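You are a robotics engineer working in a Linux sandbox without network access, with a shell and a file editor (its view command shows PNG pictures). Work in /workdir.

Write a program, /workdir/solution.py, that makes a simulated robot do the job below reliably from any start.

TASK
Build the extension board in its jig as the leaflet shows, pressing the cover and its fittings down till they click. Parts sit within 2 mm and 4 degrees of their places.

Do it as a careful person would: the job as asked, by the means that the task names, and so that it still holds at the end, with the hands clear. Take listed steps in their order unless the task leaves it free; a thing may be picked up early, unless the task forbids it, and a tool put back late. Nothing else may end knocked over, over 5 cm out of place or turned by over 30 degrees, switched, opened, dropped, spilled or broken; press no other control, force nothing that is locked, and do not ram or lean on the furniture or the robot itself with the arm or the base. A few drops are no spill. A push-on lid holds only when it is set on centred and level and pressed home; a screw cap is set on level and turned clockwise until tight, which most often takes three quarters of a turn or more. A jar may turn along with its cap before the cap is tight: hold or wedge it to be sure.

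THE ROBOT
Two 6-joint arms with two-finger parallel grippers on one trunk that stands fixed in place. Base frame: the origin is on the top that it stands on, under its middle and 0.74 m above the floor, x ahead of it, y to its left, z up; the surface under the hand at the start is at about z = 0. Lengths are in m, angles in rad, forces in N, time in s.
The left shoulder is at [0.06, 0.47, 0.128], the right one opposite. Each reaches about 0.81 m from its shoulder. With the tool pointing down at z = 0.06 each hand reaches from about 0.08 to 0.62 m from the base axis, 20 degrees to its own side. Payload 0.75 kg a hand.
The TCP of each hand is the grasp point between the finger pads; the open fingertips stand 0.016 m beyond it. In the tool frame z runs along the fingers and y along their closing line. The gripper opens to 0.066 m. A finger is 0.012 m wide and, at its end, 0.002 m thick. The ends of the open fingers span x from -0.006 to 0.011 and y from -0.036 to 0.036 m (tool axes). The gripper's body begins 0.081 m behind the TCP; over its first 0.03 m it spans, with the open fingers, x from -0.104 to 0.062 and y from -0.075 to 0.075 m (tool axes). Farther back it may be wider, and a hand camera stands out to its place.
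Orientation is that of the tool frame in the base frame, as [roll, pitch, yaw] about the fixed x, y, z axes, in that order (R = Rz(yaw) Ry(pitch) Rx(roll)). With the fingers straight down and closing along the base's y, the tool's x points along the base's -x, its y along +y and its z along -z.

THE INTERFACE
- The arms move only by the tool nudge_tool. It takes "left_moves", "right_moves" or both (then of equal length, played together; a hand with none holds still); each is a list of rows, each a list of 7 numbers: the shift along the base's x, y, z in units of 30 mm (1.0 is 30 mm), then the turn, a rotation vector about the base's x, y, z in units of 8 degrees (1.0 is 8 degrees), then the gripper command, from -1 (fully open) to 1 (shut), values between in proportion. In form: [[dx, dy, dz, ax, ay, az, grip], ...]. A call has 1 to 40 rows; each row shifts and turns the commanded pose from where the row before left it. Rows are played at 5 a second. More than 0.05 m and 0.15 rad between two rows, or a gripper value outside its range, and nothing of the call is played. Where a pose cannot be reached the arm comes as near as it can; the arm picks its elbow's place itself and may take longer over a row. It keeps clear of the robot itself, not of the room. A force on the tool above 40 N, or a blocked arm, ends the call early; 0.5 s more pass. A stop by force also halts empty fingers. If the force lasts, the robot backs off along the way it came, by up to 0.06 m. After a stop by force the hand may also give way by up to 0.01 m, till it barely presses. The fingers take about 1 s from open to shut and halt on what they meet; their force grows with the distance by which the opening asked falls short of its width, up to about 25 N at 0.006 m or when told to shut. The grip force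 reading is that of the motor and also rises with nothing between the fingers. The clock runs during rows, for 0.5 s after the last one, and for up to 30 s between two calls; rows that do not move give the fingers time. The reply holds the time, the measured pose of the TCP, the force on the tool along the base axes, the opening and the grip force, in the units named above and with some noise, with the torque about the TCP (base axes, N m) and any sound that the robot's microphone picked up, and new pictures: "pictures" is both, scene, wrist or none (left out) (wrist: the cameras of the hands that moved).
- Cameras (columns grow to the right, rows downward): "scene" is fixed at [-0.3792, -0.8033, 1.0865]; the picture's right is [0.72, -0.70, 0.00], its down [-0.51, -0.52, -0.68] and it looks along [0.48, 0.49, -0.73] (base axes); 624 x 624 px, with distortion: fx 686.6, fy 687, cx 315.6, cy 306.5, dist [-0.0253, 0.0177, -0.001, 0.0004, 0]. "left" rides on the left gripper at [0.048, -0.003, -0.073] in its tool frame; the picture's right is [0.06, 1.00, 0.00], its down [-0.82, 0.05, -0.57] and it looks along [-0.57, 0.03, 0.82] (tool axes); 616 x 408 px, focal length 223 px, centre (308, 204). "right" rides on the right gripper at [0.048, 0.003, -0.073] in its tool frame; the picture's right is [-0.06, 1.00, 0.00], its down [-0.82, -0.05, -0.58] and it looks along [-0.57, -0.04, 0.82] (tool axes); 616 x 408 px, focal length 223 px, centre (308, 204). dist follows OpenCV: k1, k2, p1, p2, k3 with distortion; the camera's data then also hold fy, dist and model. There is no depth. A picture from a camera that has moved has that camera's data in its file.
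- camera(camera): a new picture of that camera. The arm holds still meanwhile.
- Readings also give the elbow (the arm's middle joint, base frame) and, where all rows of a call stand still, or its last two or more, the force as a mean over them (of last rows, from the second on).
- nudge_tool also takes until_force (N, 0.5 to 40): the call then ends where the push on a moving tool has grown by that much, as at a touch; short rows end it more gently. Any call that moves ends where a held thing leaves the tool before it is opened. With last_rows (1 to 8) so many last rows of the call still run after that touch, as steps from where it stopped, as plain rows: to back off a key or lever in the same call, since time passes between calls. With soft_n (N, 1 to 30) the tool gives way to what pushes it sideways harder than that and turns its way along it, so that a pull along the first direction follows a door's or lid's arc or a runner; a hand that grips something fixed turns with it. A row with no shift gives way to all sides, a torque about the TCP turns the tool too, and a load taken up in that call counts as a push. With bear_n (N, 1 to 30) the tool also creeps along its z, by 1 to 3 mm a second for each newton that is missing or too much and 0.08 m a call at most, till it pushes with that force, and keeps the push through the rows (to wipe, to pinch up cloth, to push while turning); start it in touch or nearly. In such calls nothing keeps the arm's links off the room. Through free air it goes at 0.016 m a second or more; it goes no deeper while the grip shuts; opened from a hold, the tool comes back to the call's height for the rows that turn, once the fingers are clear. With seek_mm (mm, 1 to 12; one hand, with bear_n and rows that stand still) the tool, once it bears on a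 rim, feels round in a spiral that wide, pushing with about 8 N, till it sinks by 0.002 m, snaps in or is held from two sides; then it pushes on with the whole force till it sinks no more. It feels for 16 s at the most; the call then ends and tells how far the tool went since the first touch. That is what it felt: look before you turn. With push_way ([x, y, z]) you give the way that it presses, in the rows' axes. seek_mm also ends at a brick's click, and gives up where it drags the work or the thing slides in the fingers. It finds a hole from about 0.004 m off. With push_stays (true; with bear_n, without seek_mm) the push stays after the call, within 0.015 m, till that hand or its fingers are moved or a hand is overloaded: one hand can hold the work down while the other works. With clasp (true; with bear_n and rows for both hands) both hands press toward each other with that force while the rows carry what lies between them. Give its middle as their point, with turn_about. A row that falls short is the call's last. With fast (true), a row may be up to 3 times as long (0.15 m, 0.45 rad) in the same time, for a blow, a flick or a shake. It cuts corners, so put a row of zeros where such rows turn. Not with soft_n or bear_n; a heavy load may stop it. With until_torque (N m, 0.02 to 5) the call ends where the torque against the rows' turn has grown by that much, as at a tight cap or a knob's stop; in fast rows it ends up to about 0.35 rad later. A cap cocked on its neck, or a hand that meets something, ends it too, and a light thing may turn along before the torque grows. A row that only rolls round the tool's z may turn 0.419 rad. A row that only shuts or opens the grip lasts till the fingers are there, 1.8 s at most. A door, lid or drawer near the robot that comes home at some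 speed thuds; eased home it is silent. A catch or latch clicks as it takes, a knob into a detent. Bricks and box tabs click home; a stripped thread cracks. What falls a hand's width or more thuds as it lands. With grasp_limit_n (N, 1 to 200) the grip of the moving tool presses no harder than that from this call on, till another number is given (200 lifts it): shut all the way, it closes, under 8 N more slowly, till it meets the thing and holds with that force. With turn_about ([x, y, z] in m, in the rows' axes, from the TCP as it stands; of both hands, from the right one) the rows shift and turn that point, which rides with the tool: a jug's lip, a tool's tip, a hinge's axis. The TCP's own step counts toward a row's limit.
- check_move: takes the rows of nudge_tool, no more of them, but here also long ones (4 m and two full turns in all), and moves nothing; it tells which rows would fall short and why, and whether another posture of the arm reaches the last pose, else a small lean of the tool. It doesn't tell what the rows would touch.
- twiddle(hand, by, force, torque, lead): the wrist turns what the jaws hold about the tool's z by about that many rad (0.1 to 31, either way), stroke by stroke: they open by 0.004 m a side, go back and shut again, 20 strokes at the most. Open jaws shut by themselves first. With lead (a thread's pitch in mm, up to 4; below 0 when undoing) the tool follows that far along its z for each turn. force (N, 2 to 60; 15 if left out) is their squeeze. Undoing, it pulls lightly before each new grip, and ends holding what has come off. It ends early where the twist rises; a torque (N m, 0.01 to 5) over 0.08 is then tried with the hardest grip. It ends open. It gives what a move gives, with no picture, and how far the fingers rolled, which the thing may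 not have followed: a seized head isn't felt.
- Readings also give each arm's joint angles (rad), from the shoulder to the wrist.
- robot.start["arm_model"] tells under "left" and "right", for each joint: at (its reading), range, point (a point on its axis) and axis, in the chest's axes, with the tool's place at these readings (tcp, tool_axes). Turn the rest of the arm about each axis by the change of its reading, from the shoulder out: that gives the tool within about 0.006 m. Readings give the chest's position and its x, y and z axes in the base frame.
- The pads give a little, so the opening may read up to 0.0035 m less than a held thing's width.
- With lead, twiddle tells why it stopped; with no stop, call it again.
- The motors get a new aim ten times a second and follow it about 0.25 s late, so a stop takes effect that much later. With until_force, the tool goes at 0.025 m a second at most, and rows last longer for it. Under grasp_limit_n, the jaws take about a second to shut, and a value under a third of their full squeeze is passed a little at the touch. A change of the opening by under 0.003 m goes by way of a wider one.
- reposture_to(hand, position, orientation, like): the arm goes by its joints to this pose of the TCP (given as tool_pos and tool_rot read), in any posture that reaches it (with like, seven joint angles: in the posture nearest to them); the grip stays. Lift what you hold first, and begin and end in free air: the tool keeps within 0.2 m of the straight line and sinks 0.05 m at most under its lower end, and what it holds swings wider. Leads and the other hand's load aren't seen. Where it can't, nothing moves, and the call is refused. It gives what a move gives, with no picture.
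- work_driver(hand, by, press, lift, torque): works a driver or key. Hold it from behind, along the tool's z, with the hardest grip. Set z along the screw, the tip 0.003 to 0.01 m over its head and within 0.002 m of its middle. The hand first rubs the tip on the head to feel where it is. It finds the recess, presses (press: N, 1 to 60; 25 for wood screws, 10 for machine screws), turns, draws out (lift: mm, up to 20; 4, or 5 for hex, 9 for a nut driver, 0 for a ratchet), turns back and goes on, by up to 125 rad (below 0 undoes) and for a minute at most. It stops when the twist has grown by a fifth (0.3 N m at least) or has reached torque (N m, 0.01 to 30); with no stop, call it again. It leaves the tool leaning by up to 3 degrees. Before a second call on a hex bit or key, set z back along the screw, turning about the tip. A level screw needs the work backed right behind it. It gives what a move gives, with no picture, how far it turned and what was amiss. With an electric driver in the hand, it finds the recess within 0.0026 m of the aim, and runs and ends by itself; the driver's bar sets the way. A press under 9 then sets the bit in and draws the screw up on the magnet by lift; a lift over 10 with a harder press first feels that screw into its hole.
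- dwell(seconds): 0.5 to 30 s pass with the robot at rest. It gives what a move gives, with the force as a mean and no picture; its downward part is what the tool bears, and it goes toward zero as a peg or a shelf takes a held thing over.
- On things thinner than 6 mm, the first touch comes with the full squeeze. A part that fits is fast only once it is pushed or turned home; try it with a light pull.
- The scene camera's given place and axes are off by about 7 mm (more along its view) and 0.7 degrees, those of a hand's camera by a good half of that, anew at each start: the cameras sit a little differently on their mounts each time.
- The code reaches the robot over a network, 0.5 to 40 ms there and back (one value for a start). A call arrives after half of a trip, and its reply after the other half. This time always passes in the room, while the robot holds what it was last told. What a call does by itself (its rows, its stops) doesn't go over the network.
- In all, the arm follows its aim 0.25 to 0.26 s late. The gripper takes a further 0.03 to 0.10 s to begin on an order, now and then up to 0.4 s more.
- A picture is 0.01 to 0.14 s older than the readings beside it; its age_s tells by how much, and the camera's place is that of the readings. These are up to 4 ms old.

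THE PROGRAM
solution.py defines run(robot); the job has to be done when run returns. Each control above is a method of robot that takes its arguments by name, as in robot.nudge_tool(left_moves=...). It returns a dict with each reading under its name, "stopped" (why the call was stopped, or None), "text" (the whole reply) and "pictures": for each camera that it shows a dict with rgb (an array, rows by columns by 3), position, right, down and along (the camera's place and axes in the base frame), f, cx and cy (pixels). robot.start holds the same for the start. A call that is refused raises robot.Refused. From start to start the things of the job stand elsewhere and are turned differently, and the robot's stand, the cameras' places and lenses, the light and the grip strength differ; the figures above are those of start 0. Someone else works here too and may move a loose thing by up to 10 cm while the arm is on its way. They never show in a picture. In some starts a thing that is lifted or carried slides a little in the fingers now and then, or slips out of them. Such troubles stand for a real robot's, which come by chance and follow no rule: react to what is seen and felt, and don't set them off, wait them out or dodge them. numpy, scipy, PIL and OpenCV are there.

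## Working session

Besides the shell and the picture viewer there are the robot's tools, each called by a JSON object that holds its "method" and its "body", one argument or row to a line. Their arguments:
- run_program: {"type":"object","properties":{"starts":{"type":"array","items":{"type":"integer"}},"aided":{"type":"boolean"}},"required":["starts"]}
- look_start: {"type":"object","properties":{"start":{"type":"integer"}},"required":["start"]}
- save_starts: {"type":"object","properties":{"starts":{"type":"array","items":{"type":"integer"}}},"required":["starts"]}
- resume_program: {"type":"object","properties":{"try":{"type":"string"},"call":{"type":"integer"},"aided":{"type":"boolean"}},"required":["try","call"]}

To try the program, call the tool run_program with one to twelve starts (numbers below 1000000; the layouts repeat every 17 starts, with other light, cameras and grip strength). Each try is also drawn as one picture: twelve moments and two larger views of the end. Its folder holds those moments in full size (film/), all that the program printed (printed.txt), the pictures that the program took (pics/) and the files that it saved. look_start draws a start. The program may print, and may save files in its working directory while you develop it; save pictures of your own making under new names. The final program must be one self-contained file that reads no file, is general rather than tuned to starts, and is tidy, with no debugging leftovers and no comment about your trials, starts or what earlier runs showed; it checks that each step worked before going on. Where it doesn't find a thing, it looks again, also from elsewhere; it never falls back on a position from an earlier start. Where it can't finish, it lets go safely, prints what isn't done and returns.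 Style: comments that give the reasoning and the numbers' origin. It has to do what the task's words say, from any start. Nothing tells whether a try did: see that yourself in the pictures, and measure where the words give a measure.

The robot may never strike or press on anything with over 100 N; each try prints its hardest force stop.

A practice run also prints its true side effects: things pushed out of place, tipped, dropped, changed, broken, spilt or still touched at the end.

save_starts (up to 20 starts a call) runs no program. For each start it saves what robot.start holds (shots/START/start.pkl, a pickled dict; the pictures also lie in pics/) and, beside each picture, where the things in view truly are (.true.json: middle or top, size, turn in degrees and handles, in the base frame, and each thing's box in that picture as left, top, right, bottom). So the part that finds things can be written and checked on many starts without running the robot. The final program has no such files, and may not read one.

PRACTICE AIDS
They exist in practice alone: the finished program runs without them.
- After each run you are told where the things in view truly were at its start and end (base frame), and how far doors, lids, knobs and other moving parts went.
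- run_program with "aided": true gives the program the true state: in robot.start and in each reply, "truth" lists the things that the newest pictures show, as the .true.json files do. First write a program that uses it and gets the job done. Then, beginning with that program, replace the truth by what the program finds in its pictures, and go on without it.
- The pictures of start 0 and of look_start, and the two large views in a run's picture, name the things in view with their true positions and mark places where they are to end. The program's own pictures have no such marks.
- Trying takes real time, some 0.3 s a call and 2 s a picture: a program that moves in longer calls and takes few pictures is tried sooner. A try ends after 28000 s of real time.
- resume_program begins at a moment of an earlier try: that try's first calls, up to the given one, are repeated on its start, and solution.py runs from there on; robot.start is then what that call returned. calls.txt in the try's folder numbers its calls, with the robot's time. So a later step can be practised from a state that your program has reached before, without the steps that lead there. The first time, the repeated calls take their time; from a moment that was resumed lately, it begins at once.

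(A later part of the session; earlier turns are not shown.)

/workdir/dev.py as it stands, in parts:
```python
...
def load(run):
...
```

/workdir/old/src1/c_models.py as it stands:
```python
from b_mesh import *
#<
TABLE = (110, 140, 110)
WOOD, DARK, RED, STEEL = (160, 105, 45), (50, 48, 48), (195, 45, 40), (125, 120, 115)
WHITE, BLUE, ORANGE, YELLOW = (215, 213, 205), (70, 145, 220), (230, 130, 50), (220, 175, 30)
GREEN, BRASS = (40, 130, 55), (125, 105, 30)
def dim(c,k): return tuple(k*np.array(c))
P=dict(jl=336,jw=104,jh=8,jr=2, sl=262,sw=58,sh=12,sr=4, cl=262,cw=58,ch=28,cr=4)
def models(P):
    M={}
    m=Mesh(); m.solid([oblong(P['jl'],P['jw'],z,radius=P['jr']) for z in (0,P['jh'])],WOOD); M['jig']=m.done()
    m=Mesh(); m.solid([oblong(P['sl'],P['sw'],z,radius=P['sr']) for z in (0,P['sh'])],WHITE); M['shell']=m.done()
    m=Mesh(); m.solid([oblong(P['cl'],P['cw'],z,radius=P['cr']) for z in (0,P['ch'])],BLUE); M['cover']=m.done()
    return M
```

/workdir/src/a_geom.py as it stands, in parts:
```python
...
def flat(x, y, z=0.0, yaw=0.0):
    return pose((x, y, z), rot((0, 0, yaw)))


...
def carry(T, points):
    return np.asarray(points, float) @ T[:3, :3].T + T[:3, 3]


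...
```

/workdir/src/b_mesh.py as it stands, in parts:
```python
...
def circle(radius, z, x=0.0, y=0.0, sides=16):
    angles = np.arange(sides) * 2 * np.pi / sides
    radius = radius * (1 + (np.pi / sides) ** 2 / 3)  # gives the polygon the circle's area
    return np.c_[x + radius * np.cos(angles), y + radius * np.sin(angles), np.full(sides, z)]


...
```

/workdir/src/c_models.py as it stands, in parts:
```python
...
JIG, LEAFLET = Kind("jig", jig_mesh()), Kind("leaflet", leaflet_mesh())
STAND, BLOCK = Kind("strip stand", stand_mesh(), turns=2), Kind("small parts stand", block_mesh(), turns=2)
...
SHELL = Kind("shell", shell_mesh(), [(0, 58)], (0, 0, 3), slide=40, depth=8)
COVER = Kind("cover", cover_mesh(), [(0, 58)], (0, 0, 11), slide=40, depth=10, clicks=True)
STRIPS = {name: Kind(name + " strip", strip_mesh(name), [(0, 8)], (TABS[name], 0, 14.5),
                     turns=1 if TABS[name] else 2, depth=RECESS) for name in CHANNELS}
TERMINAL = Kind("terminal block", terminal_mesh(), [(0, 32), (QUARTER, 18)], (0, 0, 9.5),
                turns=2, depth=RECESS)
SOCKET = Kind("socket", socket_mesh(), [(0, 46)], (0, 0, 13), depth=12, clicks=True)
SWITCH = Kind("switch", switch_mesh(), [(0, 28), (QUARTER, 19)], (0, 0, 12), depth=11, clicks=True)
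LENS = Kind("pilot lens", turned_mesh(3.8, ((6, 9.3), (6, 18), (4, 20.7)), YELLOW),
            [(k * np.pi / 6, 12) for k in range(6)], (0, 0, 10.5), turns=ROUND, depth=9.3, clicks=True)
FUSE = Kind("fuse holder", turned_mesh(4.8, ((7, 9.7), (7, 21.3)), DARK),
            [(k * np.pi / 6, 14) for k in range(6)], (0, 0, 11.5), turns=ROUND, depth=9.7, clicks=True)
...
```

```bash
cd /workdir; cat src/c_models.py src/d_vision.py
```

```text
from b_mesh import *
#<
# ---------------------------------------------------------------------------------------------
# The things of the job. Each frame lies in the middle of the foot. On the board, x runs from the
# inlet to the far end and y away from the robot, as in the leaflet's view from above. Sizes are
# the parts' own, in mm. Colours are those of level faces beside a table that looks like TABLE.
# ---------------------------------------------------------------------------------------------

TABLE, WOOD, DARK = np.array([110, 140, 110]), np.array([160, 105, 52]), np.array([50, 48, 46])
WHITE, BLUE, RED = np.array([250, 248, 232]), np.array([84, 168, 235]), np.array([205, 52, 42])
GREEN, BRASS, STEEL = np.array([55, 150, 75]), np.array([110, 85, 22]), np.array([140, 155, 132])
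ORANGE, YELLOW = np.array([245, 133, 45]), np.array([230, 185, 37])

JIG_TOP, SHELL_TOP, COVER_TOP = 10, 22, 50   # heights over the table once assembled
RECESS = 7                                   # depth of the channels, the pocket and the stand's slots
CHANNELS = {"red": -16, "green": 0, "black": 16}
WINDOWS = (-39, 7, 53, 99)
STRIP_COLOURS = {"red": RED, "green": GREEN, "black": DARK}
TABS = {"red": -46, "green": 0, "black": 46}
LEAFLET_LEAN = 30 * DEG


def jig_mesh():
    m, top = Mesh(), JIG_TOP
    label = m.mark(oblong(50, 12, top, -70, -44.2), RED)
    m.solid([oblong(329, 109.6, z, radius=2.6) for z in (0, top)], WOOD, [label])
    m.box(14, 24, top, top + 5.5, RED, -155.3)
    stop = ((top, 0), (top + 4, 0), (top + 8, 3))  # height, and set-back of the chamfered inner side
    for x, side in itertools.product((-108, 108), (-1, 1)):
        m.solid([oblong(24, 10 - c, z, x, side * (34.7 + c / 2)) for z, c in stop], DARK)
    for end, y, width in ((1, 0, 40), (-1, -21, 12), (-1, 21, 12)):
        m.solid([oblong(10 - c, width, z, end * (136.7 + c / 2), y) for z, c in stop], DARK)
    return m.done()


def shell_mesh():
    m = Mesh()
    holes = [m.pit(oblong(19.8, 33.4, 12, -92), RECESS, 0.8 * WHITE, 0.7 * WHITE)]
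    for name, y in CHANNELS.items():
        holes.append(m.pit(oblong(177.4, 6.4, 12, 30, y), RECESS, 0.8 * WHITE, 0.58 * WHITE))
        holes.append(m.mark(oblong(9, 9, 12, -67.1, y), STRIP_COLOURS[name]))
    m.solid([oblong(262, 58, z, radius=3.2) for z in (0, 12)], WHITE, holes)
    m.box(3, 21.6, 2, 12, DARK, -132.5)
    for x, y in itertools.product((-124.7, 124.7), (-22.1, 22.1)):
        m.solid([circle(r, z, x, y, 8) for r, z in ((2.8, 12), (2.8, 18.5), (1, 22))], WHITE)
    return m.done()


def cover_mesh():
    m = Mesh()
    holes = [oblong(35.2, 39.3, 28, x) for x in WINDOWS] + [oblong(15.2, 23.2, 28, -79)]
    holes += [circle(4.5, 28, -109, 13.5), circle(5.5, 28, -109, -13.5)]
    m.solid([oblong(262, 58, z, radius=3.4) for z in (0, 28)], BLUE,
            [m.pit(hole, 4, 0.5 * BLUE) for hole in holes])
    m.pit(oblong(252, 50, 24), 23.9, 0.25 * BLUE, 0.45 * TABLE)
    return m.done()


def strip_mesh(name):
    m = Mesh()
    m.box(176, 5.3, 0, 8, STRIP_COLOURS[name])
    m.box(174, 2.6, 8, 10.5, BRASS)
    for x in WINDOWS:
        m.box(9.5, 6, 8, 13.3, BRASS, x - 30)
    m.box(16, 8, 8, 23, STRIP_COLOURS[name], TABS[name])
    return m.done()


def terminal_mesh():
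    m = Mesh()
    screws = [m.mark(circle(3, 19, x, y, 10), BRASS) for x in (-4.5, 4.5) for y in (-10, 0, 10)]
    m.solid([oblong(18, 32, z) for z in (0, 19)], ORANGE, screws)
    return m.done()


def socket_mesh():
    m = Mesh()
    holes = [m.mark(circle(r, 19, x, y, 12), 0.7 * DARK)
             for r, x, y in ((3.9, 0, 11.2), (2.9, -9.5, -11), (2.9, 9.5, -11))]
    m.box(34, 38, 0, 12, 0.6 * WHITE)
    m.solid([oblong(39.6, 45.6, z, radius=2.5) for z in (12, 19)], WHITE, holes)
    return m.done()


def switch_mesh():
    m = Mesh()
    m.box(14, 22, 0, 11, DARK)
    m.box(19, 28, 11, 18.8, DARK)
    rocker = oblong(13, 20.7, 20.8)
    rocker[:, 2] += 1.2 * np.sign(rocker[:, 1])
    m.solid([oblong(13, 20.7, 18.8), rocker], RED)
    return m.done()


def turned_mesh(stem, head, colour):
    m = Mesh()
    m.solid([circle(stem, z) for z in (0, head[0][1])], STEEL)
    m.solid([circle(r, z) for r, z in head], colour)
    return m.done()


def stand_mesh():
    m = Mesh()
    slots = [m.pit(oblong(179.4, 7.2, 12, 0, y), RECESS, 0.7 * WOOD, 0.45 * WOOD) for y in (-33, 0, 33)]
    m.solid([oblong(200, 100, z, radius=3) for z in (0, 12)], WOOD, slots)
    return m.done()


def block_mesh():
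    m = Mesh()
    holes = [m.mark(circle(5, 14, x, 0, 12), 0.25 * WOOD) for x in (-22, 22)]
    m.solid([oblong(90, 40, z, radius=3) for z in (0, 14)], WOOD, holes)
    return m.done()


def leaflet_mesh():
    """An easel: its frame lies in the middle of the front edge, and it leans away along y."""
    m, back = Mesh(), 265 * np.tan(LEAFLET_LEAN)
    m.solid([oblong(420, 193, 0, 0, 96.5), oblong(420, 2, 265, 0, back + 1)], WHITE)
    return m.done()


def finger_mesh(side):
    """A finger's blade in the tool's frame, with the inner side of its tip at y = 0."""
    m, rings = Mesh(), []
    for z, front, back, inner, outer in ((-43, 20.4, -22.3, 5.9, 27.5), (15, 9.0, -0.9, -0.1, 1.7)):
        ring = np.array([[front, outer, z], [back, outer, z], [back, inner, z], [front, inner, z]])
        rings.append((ring * [1, side, 1])[::side])
    m.solid(rings, 0.6 * DARK)
    m.done().sharp[:] = False  # its dark faces cannot be told apart: only the outline is of use
    return m


FINGERS = {side: finger_mesh(side) for side in (1, -1)}
FINGERTIP = np.array([4.0, 0, 15.5])  # midway between the middles of both tips, in the tool's frame


class Kind:
    """What is known about one sort of thing.

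    grips: (turn of the closing line from the part's y, width there); grip_at: where the fingertips
    go; slide: how far along x the grip may be moved; turns: turns about z that leave it the same;
    depth: how far it goes into its place; clicks: whether it has to be pressed home.
    """

    def __init__(self, name, mesh, grips=(), grip_at=(0, 0, 0), slide=0, turns=1, depth=0, clicks=False):
        self.name, self.mesh, self.grips, self.grip_at = name, mesh, grips, np.array(grip_at, float)
        self.slide, self.turns, self.depth, self.clicks = slide, turns, depth, clicks
        self.body = [(mesh, np.eye(4))]
        self.top = mesh.high[2]
        self.radius = np.linalg.norm(np.maximum(mesh.high, -mesh.low)[:2])


QUARTER = np.pi / 2
ROUND = 12  # a round part is tried at this many turns
JIG, LEAFLET = Kind("jig", jig_mesh()), Kind("leaflet", leaflet_mesh())
STAND, BLOCK = Kind("strip stand", stand_mesh(), turns=2), Kind("small parts stand", block_mesh(), turns=2)
# The fingertips stay 1 to 3 mm over whatever the part comes to rest in.
SHELL = Kind("shell", shell_mesh(), [(0, 58)], (0, 0, 3), slide=40, depth=8)
COVER = Kind("cover", cover_mesh(), [(0, 58)], (0, 0, 11), slide=40, depth=10, clicks=True)
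STRIPS = {name: Kind(name + " strip", strip_mesh(name), [(0, 8)], (TABS[name], 0, 14.5),
                     turns=1 if TABS[name] else 2, depth=RECESS) for name in CHANNELS}
TERMINAL = Kind("terminal block", terminal_mesh(), [(0, 32), (QUARTER, 18)], (0, 0, 9.5),
                turns=2, depth=RECESS)
SOCKET = Kind("socket", socket_mesh(), [(0, 46)], (0, 0, 13), depth=12, clicks=True)
SWITCH = Kind("switch", switch_mesh(), [(0, 28), (QUARTER, 19)], (0, 0, 12), depth=11, clicks=True)
LENS = Kind("pilot lens", turned_mesh(3.8, ((6, 9.3), (6, 18), (4, 20.7)), YELLOW),
            [(k * np.pi / 6, 12) for k in range(6)], (0, 0, 10.5), turns=ROUND, depth=9.3, clicks=True)
FUSE = Kind("fuse holder", turned_mesh(4.8, ((7, 9.7), (7, 21.3)), DARK),
            [(k * np.pi / 6, 14) for k in range(6)], (0, 0, 11.5), turns=ROUND, depth=9.7, clicks=True)

# The leaflet's steps in their order: each part with its place in the jig's frame.
STEPS = ([(SHELL, flat(0, 0, JIG_TOP))]
         + [(STRIPS[name], flat(30, y, SHELL_TOP - RECESS)) for name, y in CHANNELS.items()]
         + [(TERMINAL, flat(-92, 0, SHELL_TOP - RECESS)), (COVER, flat(0, 0, SHELL_TOP))]
         + [(kind, flat(x, y, COVER_TOP - kind.depth)) for kind, x, y in
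            [(SOCKET, x, 0) for x in WINDOWS] + [(SWITCH, -79, 0), (LENS, -109, 13.5), (FUSE, -109, -13.5)]])
from c_models import *
#<
# ---------------------------------------------------------------------------------------------
# Fitting meshes to a picture. Across every visible edge of a mesh, the colour profile that the
# meshes predict is slid over the picture's; the pose that explains most matches is then sought.
# ---------------------------------------------------------------------------------------------

STEP = 0.5   # px between the points of a profile
HALF = 7     # points on each side of an edge that a predicted profile has


SHADE=[0.5]
def slopes(profiles):
    """Colour slopes along profiles. Shadows change only brightness, so its slope counts less."""
    slope = np.diff(profiles, axis=1)
    hue = ndimage.gaussian_filter1d(profiles[:, 1:] + profiles[:, :-1], 2 / STEP, 1, mode="nearest") + 4
    hue /= np.linalg.norm(hue, axis=2, keepdims=True)
    brightening = (slope * hue).sum(2, keepdims=True)
    return slope - brightening * hue + SHADE[0] * brightening / np.sqrt(3)


class View:
    """One picture of a hand camera. `camera` is its best known pose in the base frame."""

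    def __init__(self, picture, camera):
        self.rgb = np.asarray(picture["rgb"], np.float32)[..., :3]
        self.f = picture["f"]
        self.centre = np.array([picture["cx"], picture["cy"]]) - 0.5  # pixel middles are whole
        self.size = np.array(self.rgb.shape[1::-1])
        self.camera = camera
        self.hidden = np.zeros(self.rgb.shape[:2], bool)

    def project(self, points):
        return points[..., :2] / np.maximum(points[..., 2:], 1e-3) * self.f + self.centre

    def rays(self, uv):
        uv = np.asarray(uv, float)
        return np.concatenate([(uv - self.centre) / self.f, np.ones(uv.shape[:-1] + (1,))], -1)

    def ground(self, uv, z):
        """Where the rays through these pixels meet the level plane at height z."""
        rays = self.rays(uv) @ self.camera[:3, :3].T
        reach = (z - self.camera[2, 3]) / np.minimum(rays[..., 2:], -1e-3)
        return self.camera[:3, 3] + rays * reach

    def shows(self, uv, margin=1):
        inside = ((uv >= margin) & (uv <= self.size - 1 - margin)).all(-1)
        pixel = np.clip(np.round(uv), 0, self.size - 1).astype(int)
        return inside & ~self.hidden[pixel[..., 1], pixel[..., 0]]

    def sample(self, uv):
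        uv = uv.astype(np.float32)
        return cv2.remap(np.asarray(self.rgb, np.float32), uv[..., 0], uv[..., 1], cv2.INTER_CUBIC,
                         borderMode=cv2.BORDER_REPLICATE)

    def cast(self, scene, uv):
        """Colour, depth and index of what `scene` (mesh, pose in camera) shows at these pixels."""
        order = np.argsort(uv[:, 0])
        u, v = uv[order].T
        rays = self.rays(uv[order])
        colour = np.tile(np.array(TABLE, float), (len(u), 1))
        depth, owner = np.full(len(u), np.inf), np.full(len(u), -1)
        for index, (mesh, T) in enumerate(scene):
            corners = carry(T, mesh.corners)
            normals = mesh.normals @ T[:3, :3].T
            offsets = (normals * carry(T, mesh.anchors)).sum(1)
            pixels = self.project(corners)
            low = np.minimum.reduceat(pixels, mesh.starts)
            high = np.maximum.reduceat(pixels, mesh.starts)
            first, last = np.searchsorted(u, low[:, 0]), np.searchsorted(u, high[:, 0])
            wanted = ((offsets < 0) & (last > first) & (high[:, 1] > v.min()) & (low[:, 1] < v.max())
                      & (np.maximum.reduceat(corners[:, 2], mesh.starts) > 1))
            if not wanted.any():
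                continue
            walls = np.cross(corners, carry(T, mesh.successors))
            # The light comes from above: upright faces show about half as bright as level ones.
            shade = 0.5 + 0.5 * np.clip(normals @ self.camera[2, :3], -0.3, 1)
            for f in np.flatnonzero(wanted):
                rows = v[first[f]:last[f]]
                hit = first[f] + np.flatnonzero((rows >= low[f, 1]) & (rows <= high[f, 1]))
                for k, span in enumerate(mesh.spans[f]):
                    if len(hit):
                        hit = hit[((rays[hit] @ walls[span].T).max(1) <= 0) == (k == 0)]
                if len(hit):
                    along = offsets[f] / (rays[hit] @ normals[f])
                    nearer = along < depth[hit]
                    hit = hit[nearer]
                    depth[hit], owner[hit] = along[nearer], index
                    colour[hit] = mesh.colours[f] * shade[f]
        back = np.argsort(order)
        return colour[back], depth[back], owner[back]

    def edge_points(self, mesh, T, spacing):
        """Points on the outline and creases of a mesh, with the edge's normal in the picture."""
        eye = inv(T)[:3, 3]
        facing = ((eye - mesh.anchors) * mesh.normals).sum(1) > 0
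        seen = facing[mesh.sides].sum(1)
        edges = mesh.edges[(seen == 1) | ((seen == 2) & mesh.sharp)]
        a, b = mesh.corners[edges], mesh.successors[edges]
        # Steps of at most 0.5 mm are thinned to the wanted spacing, which is in pixels.
        counts = np.ceil(np.linalg.norm(b - a, axis=1) / 0.5).astype(int)
        which = np.repeat(np.arange(len(edges)), counts)
        share = (np.arange(len(which)) - (np.cumsum(counts) - counts)[which] + 0.5) / counts[which]
        points = a[which] + (b - a)[which] * share[:, None]
        in_camera = carry(T, points)
        uv = self.project(in_camera)
        tangent = self.project(carry(T, points + ((b - a) / counts[:, None])[which])) - uv
        length = np.linalg.norm(tangent, axis=1) * ((in_camera[:, 2] > 15) & self.shows(uv, 3))
        keep = np.flatnonzero(np.diff(np.floor(np.cumsum(length) / spacing), prepend=0))
        normal = tangent[keep, ::-1] * [-1, 1] / length[keep, None]
        return points[keep], uv[keep], normal, edges[which[keep]], share[keep]


class Edges:
    """The visible edge points of one body, each with its match score at every offset."""

    def __init__(self, view, body, T, others, reach, spacing, most=450):
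        self.view = view
        scene = [(mesh, T @ place) for mesh, place in body] + others
        found = [view.edge_points(mesh, T @ place, spacing) for mesh, place in body]
        X = np.vstack([carry(place, f[0]) for (_, place), f in zip(body, found)])
        uv, normal, self.edge, self.share = (np.concatenate([f[k] for f in found]) for k in (1, 2, 3, 4))
        self.piece = np.repeat(np.arange(len(body)), [len(f[0]) for f in found])
        keep = np.arange(len(X))
        if len(X):
            beside = uv[:, None] + normal[:, None] * np.array([-0.1, 0.1])[:, None]
            colour, depth, _ = view.cast(scene, beside.reshape(-1, 2))
            keep = np.flatnonzero((depth.reshape(-1, 2).max(1) > carry(T, X)[:, 2] - 0.3)
                                  & (np.abs(colour[::2] - colour[1::2]).max(1) > 14)
                                  & view.shows(uv + 2.5 * normal) & view.shows(uv - 2.5 * normal))
        if len(keep) > most:
            keep = keep[np.linspace(0, len(keep) - 1, most).astype(int)]
        self.X, self.uv, self.normal = X[keep], uv[keep], normal[keep]
        self.edge, self.share, self.piece = self.edge[keep], self.share[keep], self.piece[keep]
        self.count = len(keep)
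        if self.count:
            self._match(scene, int(reach / STEP))

    def _match(self, scene, reach):
        view, uv, normal = self.view, self.uv[:, None], self.normal[:, None]

        def line(half):
            return uv + normal * ((np.arange(-half, half) + 0.5) * STEP)[:, None]

        predicted = view.cast(scene, line(HALF).reshape(-1, 2))[0].reshape(self.count, -1, 3)
        window = np.hanning(2 * HALF + 1)[1:-1, None] ** 0.5
        predicted = slopes(ndimage.gaussian_filter1d(predicted, 1.0 / STEP, 1, mode="nearest"))
        predicted *= window
        self.brighter = np.sign(predicted[:, HALF - 1].sum(1))
        expected = np.linalg.norm(predicted, axis=(1, 2)) + 1e-6
        points, tangent = line(HALF + reach), normal[..., ::-1] * [-1, 1]
        actual = slopes(sum(view.sample(points + k * tangent) for k in (-0.8, 0, 0.8)) / 3)
        actual *= view.shows(points)[:, 1:, None]
        slides = np.lib.stride_tricks.sliding_window_view(actual, 2 * HALF - 1, axis=1)
        match = np.einsum("nsct,ntc->ns", slides, predicted * window / expected[:, None, None])
        energy = np.einsum("nsct,nsct,t->ns", slides, slides, window[:, 0] ** 2)
        # Correlation, damped where the picture's edge is far weaker than predicted or than noise.
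        floor = (0.15 * expected[:, None]) ** 2 + 2.0 ** 2
        self.score = np.maximum(match / np.sqrt(energy + floor), 0) ** 2
        left, mid, right = match[:, :-2], match[:, 1:-1], match[:, 2:]
        peak = (mid > left) & (mid >= right)
        shift = 0.5 * (left - right) / np.minimum(left - 2 * mid + right, -1e-6)
        self.reach = reach
        self.peak_at = (np.arange(1 - reach, reach) + np.where(peak, shift, 0)) * STEP
        self.peak_score = np.where(peak, self.score[:, 1:-1], 0)

    def offsets(self, T):
        """How far the points have moved across their edges at pose T, and its derivative."""
        points = carry(T, self.X)
        moved = ((self.view.project(points) - self.uv) * self.normal).sum(1)
        pull = np.c_[self.normal, -(self.normal * points[:, :2]).sum(1) / points[:, 2]]
        pull = (pull * self.view.f / points[:, 2:]) @ T[:3, :3]
        return moved, np.c_[pull, np.cross(self.X, pull)]

    def nearest(self, moved, width):
        """For each point the best peak within about `width` px: its distance and its weight."""
        miss = self.peak_at - moved[:, None]
        weight = self.peak_score ** 2 * np.exp(-0.5 * (miss / width) ** 2)
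        best = weight.argmax(1), np.arange(self.count)
        return miss[best[::-1]], weight[best[::-1]]


class Fit:
    """A body's pose in the camera, what the picture says about it, and how well it matches."""

    def __init__(self, T):
        self.T, self.quality, self.count = T, 0.0, 0
        self.information, self.gradient = np.zeros((6, 6)), np.zeros(6)


def settle(edges, T, expected, stiffness, widths):
    """Robust Gauss-Newton steps from T, held to the expected pose by its uncertainty."""
    fit = Fit(T)
    for width in widths:
        moved, J = edges.offsets(fit.T)
        miss, weight = edges.nearest(moved, width)
        # Neighbouring points share their errors, so many of them count as only a few dozen.
        weight = weight / 0.25 ** 2 / (1 + weight.sum() / 40)
        fit.information, gradient = J.T @ (J * weight[:, None]), J.T @ (weight * miss)
        step = np.linalg.solve(fit.information + stiffness,
                               gradient - stiffness @ to_twist(inv(expected) @ fit.T))
        fit.T, fit.gradient = fit.T @ from_twist(step), gradient - fit.information @ step
    fit.quality = np.sqrt(edges.nearest(edges.offsets(fit.T)[0], 0.6)[1]).mean()
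    fit.count, fit.edges = edges.count, edges
    off = to_twist(inv(expected) @ fit.T)
    fit.surprise = off @ stiffness @ off
    return fit


def fit_body(view, body, expected, doubt, others=(), spacing=2.5, rounds=2):
    """Fits `body` (meshes with their places) near the `expected` pose in the camera's frame.

    `doubt` is the covariance of that pose as a twist in the body's frame, and `others` are meshes
    with poses in the camera's frame that hide the body or show behind it.
    """
    others, stiffness, fit = list(others), np.linalg.inv(doubt), Fit(expected)
    root = np.linalg.cholesky(doubt)
    middle = np.mean([carry(place, (m.low + m.high) / 2) for m, place in body], 0)
    blur = np.sqrt(np.linalg.eigvalsh(doubt[:3, :3])[-1]) * view.f / np.linalg.norm(carry(expected, middle))
    edges = Edges(view, body, expected, others, np.clip(3 * blur + 3, 5, 30), spacing, 250)
    if edges.count < 8:
        return fit
    # Many poses are tried on the score curves at once, in ever smaller clouds round the best.
    J = edges.offsets(expected)[1] @ root
    random, best = np.random.default_rng(0), np.zeros((1, 6))
    scale = max(np.sqrt((J ** 2).sum(1).mean()), 0.5)
    for size in (1.3, 0.5, 0.2, 0.08):
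        if size < 1 and size * scale < 0.4:
            break
        tried = np.vstack([best, best[np.arange(900) % len(best)] + size * random.normal(size=(900, 6))])
        slack = int(np.clip(0.5 * size * scale / STEP, 1, 7))
        curves = ndimage.gaussian_filter1d(ndimage.maximum_filter1d(edges.score, slack, 1), slack / 2, 1)
        at = np.round(tried @ J.T / STEP).astype(int) + edges.reach
        curves = np.pad(curves, ((0, 0), (1, 1)))
        merit = curves[np.arange(edges.count), np.clip(at + 1, 0, 2 * edges.reach + 2)].mean(1)
        best = tried[np.argsort(0.003 * (tried ** 2).sum(1) - merit)[:12]]
    fit = max((settle(edges, expected @ from_twist(root @ guess), expected, stiffness, (2, 1.5, 1, 0.7))
               for guess in best[:3]), key=lambda f: f.quality - 0.003 * f.surprise)
    for _ in range(rounds):
        edges = Edges(view, body, fit.T, others, 4, spacing)
        if edges.count < 8:
            return Fit(expected)
        fit = settle(edges, fit.T, expected, stiffness, (1.5, 1, 0.7, 0.5, 0.5))
    return fit
```

```bash
cd /workdir; cat vis.py data.py dev.py k2.py k3.py f1.py; cat solution.py | head -150
```

```text
import sys; sys.path.insert(0,'/workdir/src')
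from d_vision import *
import dev
np.set_printoptions(precision=2,suppress=True,linewidth=200)
def campose(p): 
    R=np.array([p['right'],p['down'],p['along']]).T
    return pose(np.array(p['position'])*1000,Rotation.from_matrix(R).as_matrix())
def overlay(view,items,scale=2,roi=None,fits=()):
    im=cv2.resize(np.clip(255*(view.rgb/255)**0.8,0,255).astype(np.uint8)[...,::-1],None,fx=scale,fy=scale,interpolation=cv2.INTER_CUBIC)
    for f in fits:
        if not f.count: continue
        e=f.edges; mv,_=e.offsets(f.T); miss,w=e.nearest(mv,0.6)
        for uv,ww in zip(view.project(carry(f.T,e.X)),w):
            cv2.circle(im,tuple(np.round(((uv+.5)*scale-.5)*16).astype(int)),16,(0,255,255) if ww>0.1 else (255,0,255),-1,cv2.LINE_AA,4)
    for m,T in items:
        X,uv,n,_,_=view.edge_points(m,T,1.5)
        if not len(X): continue
        d=np.maximum(view.cast(items,uv+.1*n)[1],view.cast(items,uv-.1*n)[1])
        for p in uv[d>carry(T,X)[:,2]-.3]:
            cv2.circle(im,tuple(np.round(((p+.5)*scale-.5)*16).astype(int)),8,(255,255,0),-1,cv2.LINE_AA,4)
    if roi is not None:
        x0,y0,x1,y1=[int(a*scale) for a in roi]; im=im[max(y0,0):y1,max(x0,0):x1]
    return im
def render(view,scene):
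    uv=np.stack(np.meshgrid(np.arange(view.size[0]),np.arange(view.size[1])),-1).reshape(-1,2).astype(float)
    return view.cast(scene,uv)[0].reshape(view.size[1],view.size[0],3)[...,::-1].astype(np.uint8)
def tile(ims,cols,out):
    H=max(i.shape[0] for i in ims); W=max(i.shape[1] for i in ims)
    ims=[cv2.copyMakeBorder(i,0,H-i.shape[0],0,W-i.shape[1],0) for i in ims]
    while len(ims)%cols: ims.append(ims[0]*0)
    cv2.imwrite(out,np.vstack([np.hstack(ims[i:i+cols]) for i in range(0,len(ims),cols)]))
def rectify(view,T,z,x0,x1,y0,y1,k=6,grid=10):
    xs=np.arange(x0,x1,1/k); ys=np.arange(y1,y0,-1/k)
    g=np.stack(np.meshgrid(xs,ys),-1); g=np.concatenate([g,np.full(g.shape[:2]+(1,),z)],-1)
    im=np.clip(255*(np.clip(view.sample(view.project(carry(T,g))),0,255)/255)**.8,0,255).astype(np.uint8)[...,::-1].copy()
    for x in range(int(np.ceil(x0/grid))*grid,int(x1),grid):
        c=int(round((x-x0)*k)); im[::3,c]=(0,255,255); cv2.putText(im,str(x),(c+1,10),0,.35,(0,255,255))
    for y in range(int(np.ceil(y0/grid))*grid,int(y1),grid):
        c=int(round((y1-y)*k)); im[min(c,len(im)-1),::3]=(0,255,255); cv2.putText(im,str(y),(1,c-1),0,.35,(0,255,255))
    return im
from bundle import *
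import f1
FP=pickle.load(open('v/finger2.pkl','rb'))[0]
KIND={'white lower shell':'shell','red contact strip':'red','green contact strip':'green','black contact strip':'black','terminal block':'terminal','blue cover':'cover','socket insert':'socket','switch module':'switch','fuse holder':'fuse','pilot lens':'lens','strip stand':'stand','small parts stand':'block','leaflet':'leaflet'}
def truth(r):
    out=[]
    for t in r['truth']:
        k=KIND[t['name']]; T=flat(t['centre'][0]*1000,t['centre'][1]*1000,t['foot_top_z'][0]*1000,t['yaw']*DEG)
        if k=='shell': T=T@flat(1.5,0)
        out.append((k,T))
        if k=='block': out.append(('jig',flat(T[0,3]-105,T[1,3]-370,0,-90*DEG)))
    return out
def views(run):
    L=dev.load(run); mount={}; out=[]
    for h in('left','right'):
        obs=[]
        for n,k,r,note in L:
            if h in (r.get('pictures') or {}) and h+'_finger_gap' in r and r[h+'_finger_gap']>.005:
                p=r['pictures'][h]; v=View({**p,'rgb':p['rgb']},campose(p)); T=inv(v.camera)@toolpose(r,h); gap=r[h+'_finger_gap']*1000
                C=adjoint(inv(T))@spread([2.5,2.5,4],.3)@adjoint(inv(T)).T; f1.mask(v,T,gap)
                f=fit_body(v,f1.build(FP,gap),T,C); obs.append((f.quality,to_twist(inv(T)@f.T),T))
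                if len(obs)>9: break
        obs.sort(key=lambda o:-o[0]); mount[h]=obs[0][2]@from_twist(np.mean([o[1] for o in obs[:5]],0))
    for i,(n,k,r,note) in enumerate(L):
        for h,p in (r.get('pictures') or {}).items():
            if h=='scene' or h+'_finger_gap' not in r: continue
            v=View({**p,'rgb':p['rgb']},toolpose(r,h)@inv(mount[h])); v.rgb=v.rgb.astype(np.uint8); f1.mask(v,mount[h],r[h+'_finger_gap']*1000,FP)
            v.hand,v.index,v.reply,v.note,v.run,v.mount=h,i,r,note,run,mount[h]; out.append(v)
    return L,out
def shot_truth(s):
    out={}
    for c in('scene','left','right'):
        for t in json.load(open(f'/workdir/shots/{s}/pics/000_{c}.true.json'))['things']: out[t['name'],tuple(t['centre'])]=t
    return truth({'truth':out.values()})
"""Development helpers: logging proxy."""
import pickle, time, copy, numpy as np
class Logged:
    def __init__(s,robot):
        s._r=robot; s.Refused=robot.Refused; s.start=robot.start; s.log=[('start',{},s._slim(robot.start),None)]; s.note=None
    def _slim(s,r):
        r=dict(r)
        if r.get('pictures'):
            import cv2
            r['pictures']={c:{**{a:b for a,b in p.items() if a!='rgb'},'png':cv2.imencode('.png',np.ascontiguousarray(p['rgb']))[1]} for c,p in r['pictures'].items()}
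        return r
    def __getattr__(s,n):
        def f(**k):
            try: r=getattr(s._r,n)(**k)
            except s.Refused as e:
                s.log.append((n,k,{'refused':str(e)},None)); raise
            s.log.append((n,copy.deepcopy(k),s._slim(r),copy.deepcopy(s.note() if callable(s.note) else s.note))); return r
        return f
    def save(s): pickle.dump(s.log,open('log.pkl','wb'))
def load(run):
    import cv2
    L=pickle.load(open(f'/workdir/runs/{run}/log.pkl','rb'))
    class P(dict):
        def __missing__(s,k):
            if k=='rgb': return cv2.imdecode(s['png'],1)
            raise KeyError(k)
    for n,k,r,_ in L:
        if r.get('pictures'): r['pictures']={c:P(p) for c,p in r['pictures'].items()}
    return L
from data import *
from scipy.optimize import least_squares
out=pickle.load(open('v/k1.pkl','rb'))
def chain(h):
    s=1 if h=='left' else -1
    ax=np.array([[0,0,-s],[0,1,0],[0,1,0],[0,0,-s],[0,1,0],[0,0,-s]],float)
    pt=np.array([[60,470*s,0],[60,470*s,128],[119.5,470*s,428],[119.5,470*s,428],[119.5,470*s,728],[119.5,470*s,728]])
    return ax,pt,pose((119.5,470*s,927.7))
def fk(h,q):
    ax,pt,T0=chain(h); T=np.eye(4);A=[];Pn=[]
    for a,p,x in zip(ax,pt,q):
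        A.append(T[:3,:3]@a);Pn.append(carry(T,p)); R=rot(a*x); T=T@pose(p-R@p,R)
    return T@T0,np.array(A),np.array(Pn)
def grav(h,q):
    T,A,Pn=fk(h,q); cm=[(.5*(Pn[1]+Pn[2]),.6,1),(.5*(Pn[2]+Pn[4]),.6,3),(.5*(Pn[4]+T[:3,3]),.7,5)]
    return np.array([sum(A[j]@np.cross((c-Pn[j])/1000,[0,0,-9.81*m]) for c,m,k in cm if k>=j) for j in range(6)])
if __name__=='__main__':
 for run,(tr,rec) in out.items():
  for h in('left','right'):
    X=[x for x in rec if x['h']==h and x['fits']]
    for x in X: x['g']=grav(h,x['q'])
    ks=['jig','cover','shell','stand']
    def res(p,mode,full=False):
        r=[];raw=[]
        for x in X:
            if x['note'][0]=='step' and x['i']%6: continue
            dq=p[:6]*.01+(p[6:12]*x['g']*.001 if mode else 0)
            T=fk(h,x['q']+dq)[0]@inv(fk(h,x['q'])[0])@x['tool']@from_twist(p[12:18]*[1,1,1,DEG,DEG,DEG])
            for k,(F,I,q) in x['fits'].items():
                j=ks.index(k); W=tr[k]@flat(p[18+4*j],p[19+4*j],p[20+4*j],p[21+4*j]*DEG)
                true=W@inv(F)@x['mount']; e=to_twist(inv(T)@true); B=adjoint(inv(F)@x['mount']); 
                C=np.linalg.inv(B.T@I@B+1e-3*np.eye(6))+spread(.3,.15)
                z=np.linalg.solve(np.linalg.cholesky(C),e); r.append(z/np.sqrt(1+z@z/30))
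                if k=='jig': raw.append(e*[1,1,1,57.3,57.3,57.3])
        if full: return np.array(raw),np.concatenate(r)
        return np.r_[np.concatenate(r),p[:6]/5,p[6:12]/10,p[12:18]/[.7,.7,.7,.3,.3,.3],p[18:]/np.r_[3,3,3,1,np.tile([.4,.4,.1,.4],3)]]
    for mode in(0,1):
        p=least_squares(res,np.zeros(34),args=(mode,),max_nfev=8).x; raw,z=res(p,mode,True)
        print(run,h,mode,'off',p[:6]*10,'c',p[6:12][[1,2,4]],'mnt',p[12:18],'jig',p[18:22],'\n     sd',raw.std(0),'z %.2f'%z.std())
from k2 import *
np.set_printoptions(precision=1)
def ik(h,T,q):
    q=np.array(q,float)
    for _ in range(8):
        C,A,Pn=fk(h,q); J=np.vstack([np.cross(A,C[:3,3]-Pn).T,A.T]); q+=np.linalg.solve(J,np.r_[T[:3,3]-C[:3,3],rotvec(T[:3,:3]@C[:3,:3].T)])
    return q
def mm(T): T=T.copy(); T[:3,3]*=1000; return T
if __name__=='__main__':
  for run,h in (('006_start0','left'),('006_start7','right')):
    tr,rec=out[run]; q0=None
    for x in rec:
        if x['h']==h and x['note'][0]=='step':
            c=ik(h,mm(x['note'][1]),x['q']); q=ik(h,x['tool'],x['q'])
            if q0 is None: q0=q;c0=c
            print('dc',(c-c0)*1000,'dq',(q-q0)*1000,'lag',(c-q)*1000,'F',x['F'][:3])
  L=dev.load('006_start0'); r=L[30][2]; print({k:v for k,v in r.items() if k not in('pictures','truth','text')}); print([{a:b for a,b in p.items() if a!='png'} for p in r['pictures'].values()] if r.get('pictures') else L[31][2]['pictures']['left']['position'])
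from bundle import *
F=dict(f0=7.0,b0=-3.7,i0=0.,o0=1.3,f3=19.5,b3=-18,i3=5.3,o3=21.,z0=16.)
import os
if os.path.exists('v/finger2.pkl'): F=pickle.load(open('v/finger2.pkl','rb'))[0]
def finger(P,s):
    m=Mesh(); rings=[]
    for k,z in ((3,-42),(0,P['z0'])):
        f,b,i,o=[P[c+str(k)] for c in 'fbio']
        r=np.array([[f,s*o,z],[b,s*o,z],[b,s*i,z],[f,s*i,z]]); rings.append(r if s>0 else r[::-1])
    m.solid(rings,(30,30,28)); m.done(); m.sharp[:]=False; return m
_c={}
def build(P,gap):
    k=tuple(P.values())
    if k not in _c: _c[k]=[finger(P,s) for s in (1,-1)]
    return [(m,pose((0,s*gap/2,0))) for m,s in zip(_c[k],(1,-1))]
def carriage(gap):
    return [np.array([[x,s*(gap/2+y),z] for x,z in ((17,-38),(25.5,-47),(29,-56),(22,-66),(-24,-66),(-19,-38)) for y in (4.5,32)]) for s in(1,-1)]
def mask(view,T,gap,full=None):
    m=np.zeros(view.rgb.shape[:2],np.uint8)
    for pts in carriage(gap)+([carry(pl,b.corners) for b,pl in build(full,gap)] if full else []):
        uv=view.project(carry(T,pts)); cv2.fillConvexPoly(m,cv2.convexHull(np.clip(uv,-3000,3000).round().astype(np.int32)),1)
    view.hidden=cv2.dilate(m,np.ones((5,5),np.uint8))>0
if __name__=='__main__':
    obs=[];poses={};pri={}
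    def add(key,r,h):
        p=r['pictures'][h]; v=View({**p,'rgb':p['rgb']},campose(p)); gap=round(r[h+'_finger_gap']*1000,1); T=inv(v.camera)@toolpose(r,h)
        C=adjoint(inv(T))@spread(2.5,.4)@adjoint(inv(T)).T
        if key not in poses:
            mask(v,T,gap); f=fit_body(v,build(F,gap),T,C); poses[key]=f.T; pri[key]=(T,C); print('%.2f'%f.quality,end=' ')
        mask(v,poses[key],gap); obs.append((v,key,gap,()))
    for run in ('006_start0','006_start2','006_start7'):
        for n,k,r,note in dev.load(run):
            if isinstance(note,tuple) and note[0]=='finger' and note[1]<1: add((run,*r['pictures']),r,*r['pictures'])
    for s in range(17):
        if s in(0,2,7): continue
        r=pickle.load(open(f'shots/{s}/start.pkl','rb'))
        for h in('left','right'): add((s,h),r,h)
    P=bundle(obs,poses,pri,F,build,{'*':2,'z0':0},iters=6)
    D=np.array([to_twist(pri[k][0]@inv(poses[k]))*[1,1,1,57.3,57.3,57.3] for k in poses]); print(D[:6]); print(D.mean(0),D.std(0))
    for h in('left','right'): print(D[[k[1]==h for k in poses]].mean(0))
    pickle.dump((P,poses),open('v/finger2.pkl','wb'))
    ims=[]
    for i in (0,2,4,20):
        v,key,gap,_=obs[i]; mask(v,poses[key],gap,P); v2=copy.copy(v); v2.hidden=v.hidden*False; v2.rgb=v.rgb.copy(); v2.rgb[...,0]+=40*v.hidden
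        ims.append(overlay(v2,[(m,poses[key]@pl) for m,pl in build(P,gap)],1.5))
    tile(ims,2,'v/a.png')
import numpy as np, pickle, os, sys, time
sys.path.insert(0,'/workdir')
from kin0 import *
from dev import Logged
def run(robot):
    robot=Logged(robot); rng=np.random.default_rng(int(robot.start['left_tool_pos'][0]*1e4))
    H=['left','right']; K={h:Kin(robot.start,h) for h in H}
    tr={t['name']:t for t in robot.start['truth']}
    s=tr['small parts stand']['centre']; jig=np.array([s[0]-.105,s[1]-.37,0])
    def P(p,yaw,tilt=0,roll=0):
        T=np.eye(4);T[:3,:3]=(Rot.from_euler('ZYX',[yaw,tilt,roll],degrees=True)*Rot.from_euler('xyz',[np.pi,0,np.pi])).as_matrix();T[:3,3]=p;return T
    def go(h,T,pic=True,g=-1):
        sg=-1 if h=='left' else 1
        w=T[:3,3]-0.2*T[:3,2]-[.06,-sg*.47,.128]
        if np.linalg.norm(w)>.595: return False
        a=np.arctan2(T[1,3]-0.47*(-sg),T[0,3]-.06); yaw=np.arctan2(-T[1,0],-T[0,0])
        q6=(sg*(a-yaw)+np.pi)%(2*np.pi)-np.pi
        if abs(q6)>2.8: return False
        robot.note=('abs',T)
        try: r=robot.reposture_to(hand=h,position=list(T[:3,3]),orientation=list(Rot.from_matrix(T[:3,:3]).as_euler('xyz')),like=[sg*a,0.3,0,1.3,0,1.4,q6])
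        except robot.Refused as e:
            print('refused',T[:3,3],e); return False
        robot.note=('pic',T)
        if pic: robot.nudge_tool(**{h+'_moves':[[0]*6+[g]]*2},pictures='wrist')
        return True
    try:
        go('right',P([0.3,-0.4,0.2],0),False); go('left',P([0.3,0.4,0.2],0),False)
        for h,sy in (('left',1),('right',-1)):
            go(h,P([0.42,sy*.36,0.25],0,-25),False)
            for g in (-1,-.5,0,.4,.7,1,-1):
                robot.note=('finger',g)
                robot.nudge_tool(**{h+'_moves':[[0]*6+[g]]*5},pictures='wrist')
            n=0
            while n<22:
                yaw=rng.choice([-90,90,-90,90,0,rng.uniform(-180,180)])+rng.normal()*5
                p=jig+[rng.uniform(-.04,.03),rng.uniform(-.13,.13),rng.uniform(.085,.17)]
                n+=go(h,P(p,yaw,rng.uniform(-10,15),rng.normal()*3))
            T=P(jig+[0,sy*.06,.09],sy*90)
            go(h,T)
            for ax in range(3):
                for d in (3,3,-3,-3,-3,-3,3,3):
                    row=[0]*6+[-1]; row[ax]=d/30; T=T.copy(); T[ax,3]+=d/1000; robot.note=('step',T)
                    robot.nudge_tool(**{h+'_moves':[row,[0]*6+[-1]]},pictures='wrist')
            c=np.array(tr['white lower shell' if h=='left' else 'strip stand']['centre'])
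            n=0
            while n<10:
                n+=go(h,P(c+[rng.uniform(-.05,.05),rng.uniform(-.07,.07),rng.uniform(.08,.17)],rng.uniform(-180,180),rng.uniform(-5,15),rng.normal()*3))
            go(h,P([0.3,sy*0.4,0.2],0),False)
        # one hand looks at the other
        for yaw in (0,90,-90,45):
            go('left',P([jig[0],0.12,0.2],yaw),False)
            if yaw==0: go('right',P([jig[0],-0.06,0.22],90,-55),False)
            robot.note=('other',)
            robot.nudge_tool(right_moves=[[0]*6+[-1]]*2,pictures='both')
    finally:
        robot.save()
```

View /workdir/start0/pics/000_scene.png

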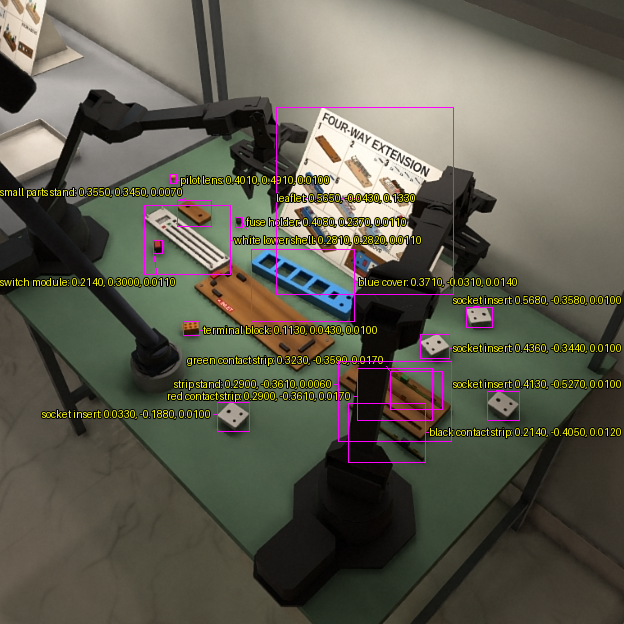

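```bash
cd /workdir; python -c "
import json
t=json.load(open('shots/0/pics/000_scene.true.json'))
for x in t['things']: print(x)
"; ls shots/0/pics; ls runs
```

```text
{'name': 'white lower shell', 'centre': [0.281, 0.282, 0.011], 'size': [0.265, 0.058, 0.022], 'yaw': -90.0, 'tilt': 0, 'foot_top_z': [0.0, 0.022], 'box': [144, 205, 230, 274]}
{'name': 'red contact strip', 'centre': [0.29, -0.361, 0.017], 'size': [0.176, 0.008, 0.023], 'yaw': -87.0, 'tilt': 0, 'foot_top_z': [0.005, 0.028], 'box': [357, 368, 432, 420]}
{'name': 'green contact strip', 'centre': [0.323, -0.359, 0.017], 'size': [0.176, 0.008, 0.023], 'yaw': -87.0, 'tilt': 0, 'foot_top_z': [0.005, 0.028], 'box': [390, 371, 442, 409]}
{'name': 'black contact strip', 'centre': [0.214, -0.405, 0.012], 'size': [0.176, 0.008, 0.023], 'yaw': -87.0, 'tilt': 0, 'foot_top_z': [0.0, 0.023], 'box': [348, 403, 425, 462]}
{'name': 'terminal block', 'centre': [0.113, 0.043, 0.01], 'size': [0.018, 0.032, 0.019], 'yaw': 57.0, 'tilt': 0, 'foot_top_z': [0.0, 0.019], 'box': [183, 321, 199, 335]}
{'name': 'blue cover', 'centre': [0.371, -0.031, 0.014], 'size': [0.262, 0.058, 0.028], 'yaw': 99.0, 'tilt': 0, 'foot_top_z': [0.0, 0.028], 'box': [251, 249, 354, 321]}
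{'name': 'socket insert', 'centre': [0.413, -0.527, 0.01], 'size': [0.04, 0.046, 0.019], 'yaw': 1.0, 'tilt': 0, 'foot_top_z': [0.0, 0.019], 'box': [487, 391, 519, 420]}
{'name': 'socket insert', 'centre': [0.033, -0.188, 0.01], 'size': [0.04, 0.046, 0.019], 'yaw': 9.0, 'tilt': 0, 'foot_top_z': [0.0, 0.019], 'box': [217, 402, 249, 431]}
{'name': 'socket insert', 'centre': [0.436, -0.344, 0.01], 'size': [0.04, 0.046, 0.019], 'yaw': -104.0, 'tilt': 0, 'foot_top_z': [0.0, 0.019], 'box': [420, 334, 449, 358]}
{'name': 'socket insert', 'centre': [0.568, -0.358, 0.01], 'size': [0.04, 0.046, 0.019], 'yaw': -127.0, 'tilt': 0, 'foot_top_z': [0.0, 0.019], 'box': [466, 307, 492, 327]}
{'name': 'switch module', 'centre': [0.214, 0.3, 0.011], 'size': [0.019, 0.028, 0.022], 'yaw': -31.0, 'tilt': 0, 'foot_top_z': [0.0, 0.022], 'box': [153, 240, 162, 253]}
{'name': 'fuse holder', 'centre': [0.408, 0.237, 0.011], 'size': [0.014, 0.014, 0.021], 'yaw': 43.0, 'tilt': 0, 'foot_top_z': [0.0, 0.021], 'box': [235, 217, 242, 227]}
{'name': 'pilot lens', 'centre': [0.401, 0.491, 0.01], 'size': [0.012, 0.012, 0.02], 'yaw': -99.0, 'tilt': 0, 'foot_top_z': [0.0, 0.021], 'box': [170, 174, 176, 183]}
{'name': 'strip stand', 'centre': [0.29, -0.361, 0.006], 'size': [0.2, 0.1, 0.012], 'yaw': -87.0, 'tilt': 0, 'foot_top_z': [0.0, 0.012], 'box': [338, 361, 451, 441]}
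{'name': 'leaflet', 'centre': [0.565, -0.043, 0.133], 'size': [0.42, 0.193, 0.265], 'yaw': -90.0, 'tilt': 0, 'foot_top_z': [0.0, 0.265], 'box': [276, 107, 453, 294]}
{'name': 'small parts stand', 'centre': [0.355, 0.345, 0.007], 'size': [0.09, 0.04, 0.014], 'yaw': -90.0, 'tilt': 0, 'foot_top_z': [0.0, 0.014], 'box': [177, 200, 211, 226]}
000_left.json
000_left.png
000_left.true.json
000_right.json
000_right.png
000_right.true.json
000_scene.json
000_scene.png
000_scene.true.json
002_start5
003_start5
004_start2
004_start5
005_start5
006_start0
006_start2
006_start7
```

```bash
cd /workdir; export OMP_NUM_THREADS=1 OPENBLAS_NUM_THREADS=1; cat > lay.py <<'E'
import sys,json; sys.path.insert(0,'/workdir/src')
from d_vision import *
KIND={'white lower shell':SHELL,'red contact strip':STRIPS['red'],'green contact strip':STRIPS['green'],'black contact strip':STRIPS['black'],'terminal block':TERMINAL,'blue cover':COVER,'socket insert':SOCKET,'switch module':SWITCH,'fuse holder':FUSE,'pilot lens':LENS,'strip stand':STAND,'small parts stand':BLOCK,'leaflet':LEAFLET}
def truth(things):
    out=[]
    for t in things:
        k=KIND[t['name']]; T=flat(t['centre'][0]*1000,t['centre'][1]*1000,t['foot_top_z'][0]*1000,t['yaw']*DEG)
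        if k is SHELL: T=T@flat(1.5,0)
        if k is LEAFLET: T=T@flat(0,-96.5)
        out.append((k,T))
        if k is BLOCK: out.append((JIG,flat(T[0,3]-105,T[1,3]-370,0,-90*DEG)))
    return out
def shot_truth(s):
    out={}
    for c in('scene','left','right'):
        for t in json.load(open(f'/workdir/shots/{s}/pics/000_{c}.true.json'))['things']: out[t['name'],tuple(t['centre'])]=t
    return truth(out.values())
def plan(items,k=0.3,W=(-150,800),H=(-750,750)):
    im=np.full((int((W[1]-W[0])*k),int((H[1]-H[0])*k),3),(110,140,110),np.uint8)
    px=lambda p:np.round(np.c_[(H[1]-p[:,1])*k,(W[1]-p[:,0])*k]).astype(np.int32)
    for c,r in(((60,470),105),((60,-470),105),((0,0),50)): cv2.circle(im,tuple(px(np.array([c]))[0].tolist()),int(r*k),(40,40,40),-1)
    for kind,T in sorted(items,key=lambda i:i[1][2,3]+(i[0].top if i[0] is not LEAFLET else 0)):
        for f,c,n in sorted(zip(kind.mesh.faces,kind.mesh.colours,kind.mesh.normals),key=lambda a:a[0][0][:,2].mean()):
            if n[2]>.3: cv2.fillConvexPoly(im,px(carry(T,f[0])),c[::-1].tolist())
    return im
if __name__=='__main__':
    ims=[]
    for s in range(17):
        im=plan(shot_truth(s),.27); cv2.putText(im,str(s),(3,18),0,.6,(0,0,0),2); ims.append(cv2.copyMakeBorder(im,1,1,1,1,0))
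    while len(ims)%4: ims.append(ims[0]*0)
    cv2.imwrite('v/a.png',np.vstack([np.hstack(ims[i:i+4]) for i in range(0,len(ims),4)]))
E
python lay.py && echo ok
```

```text
ok
```

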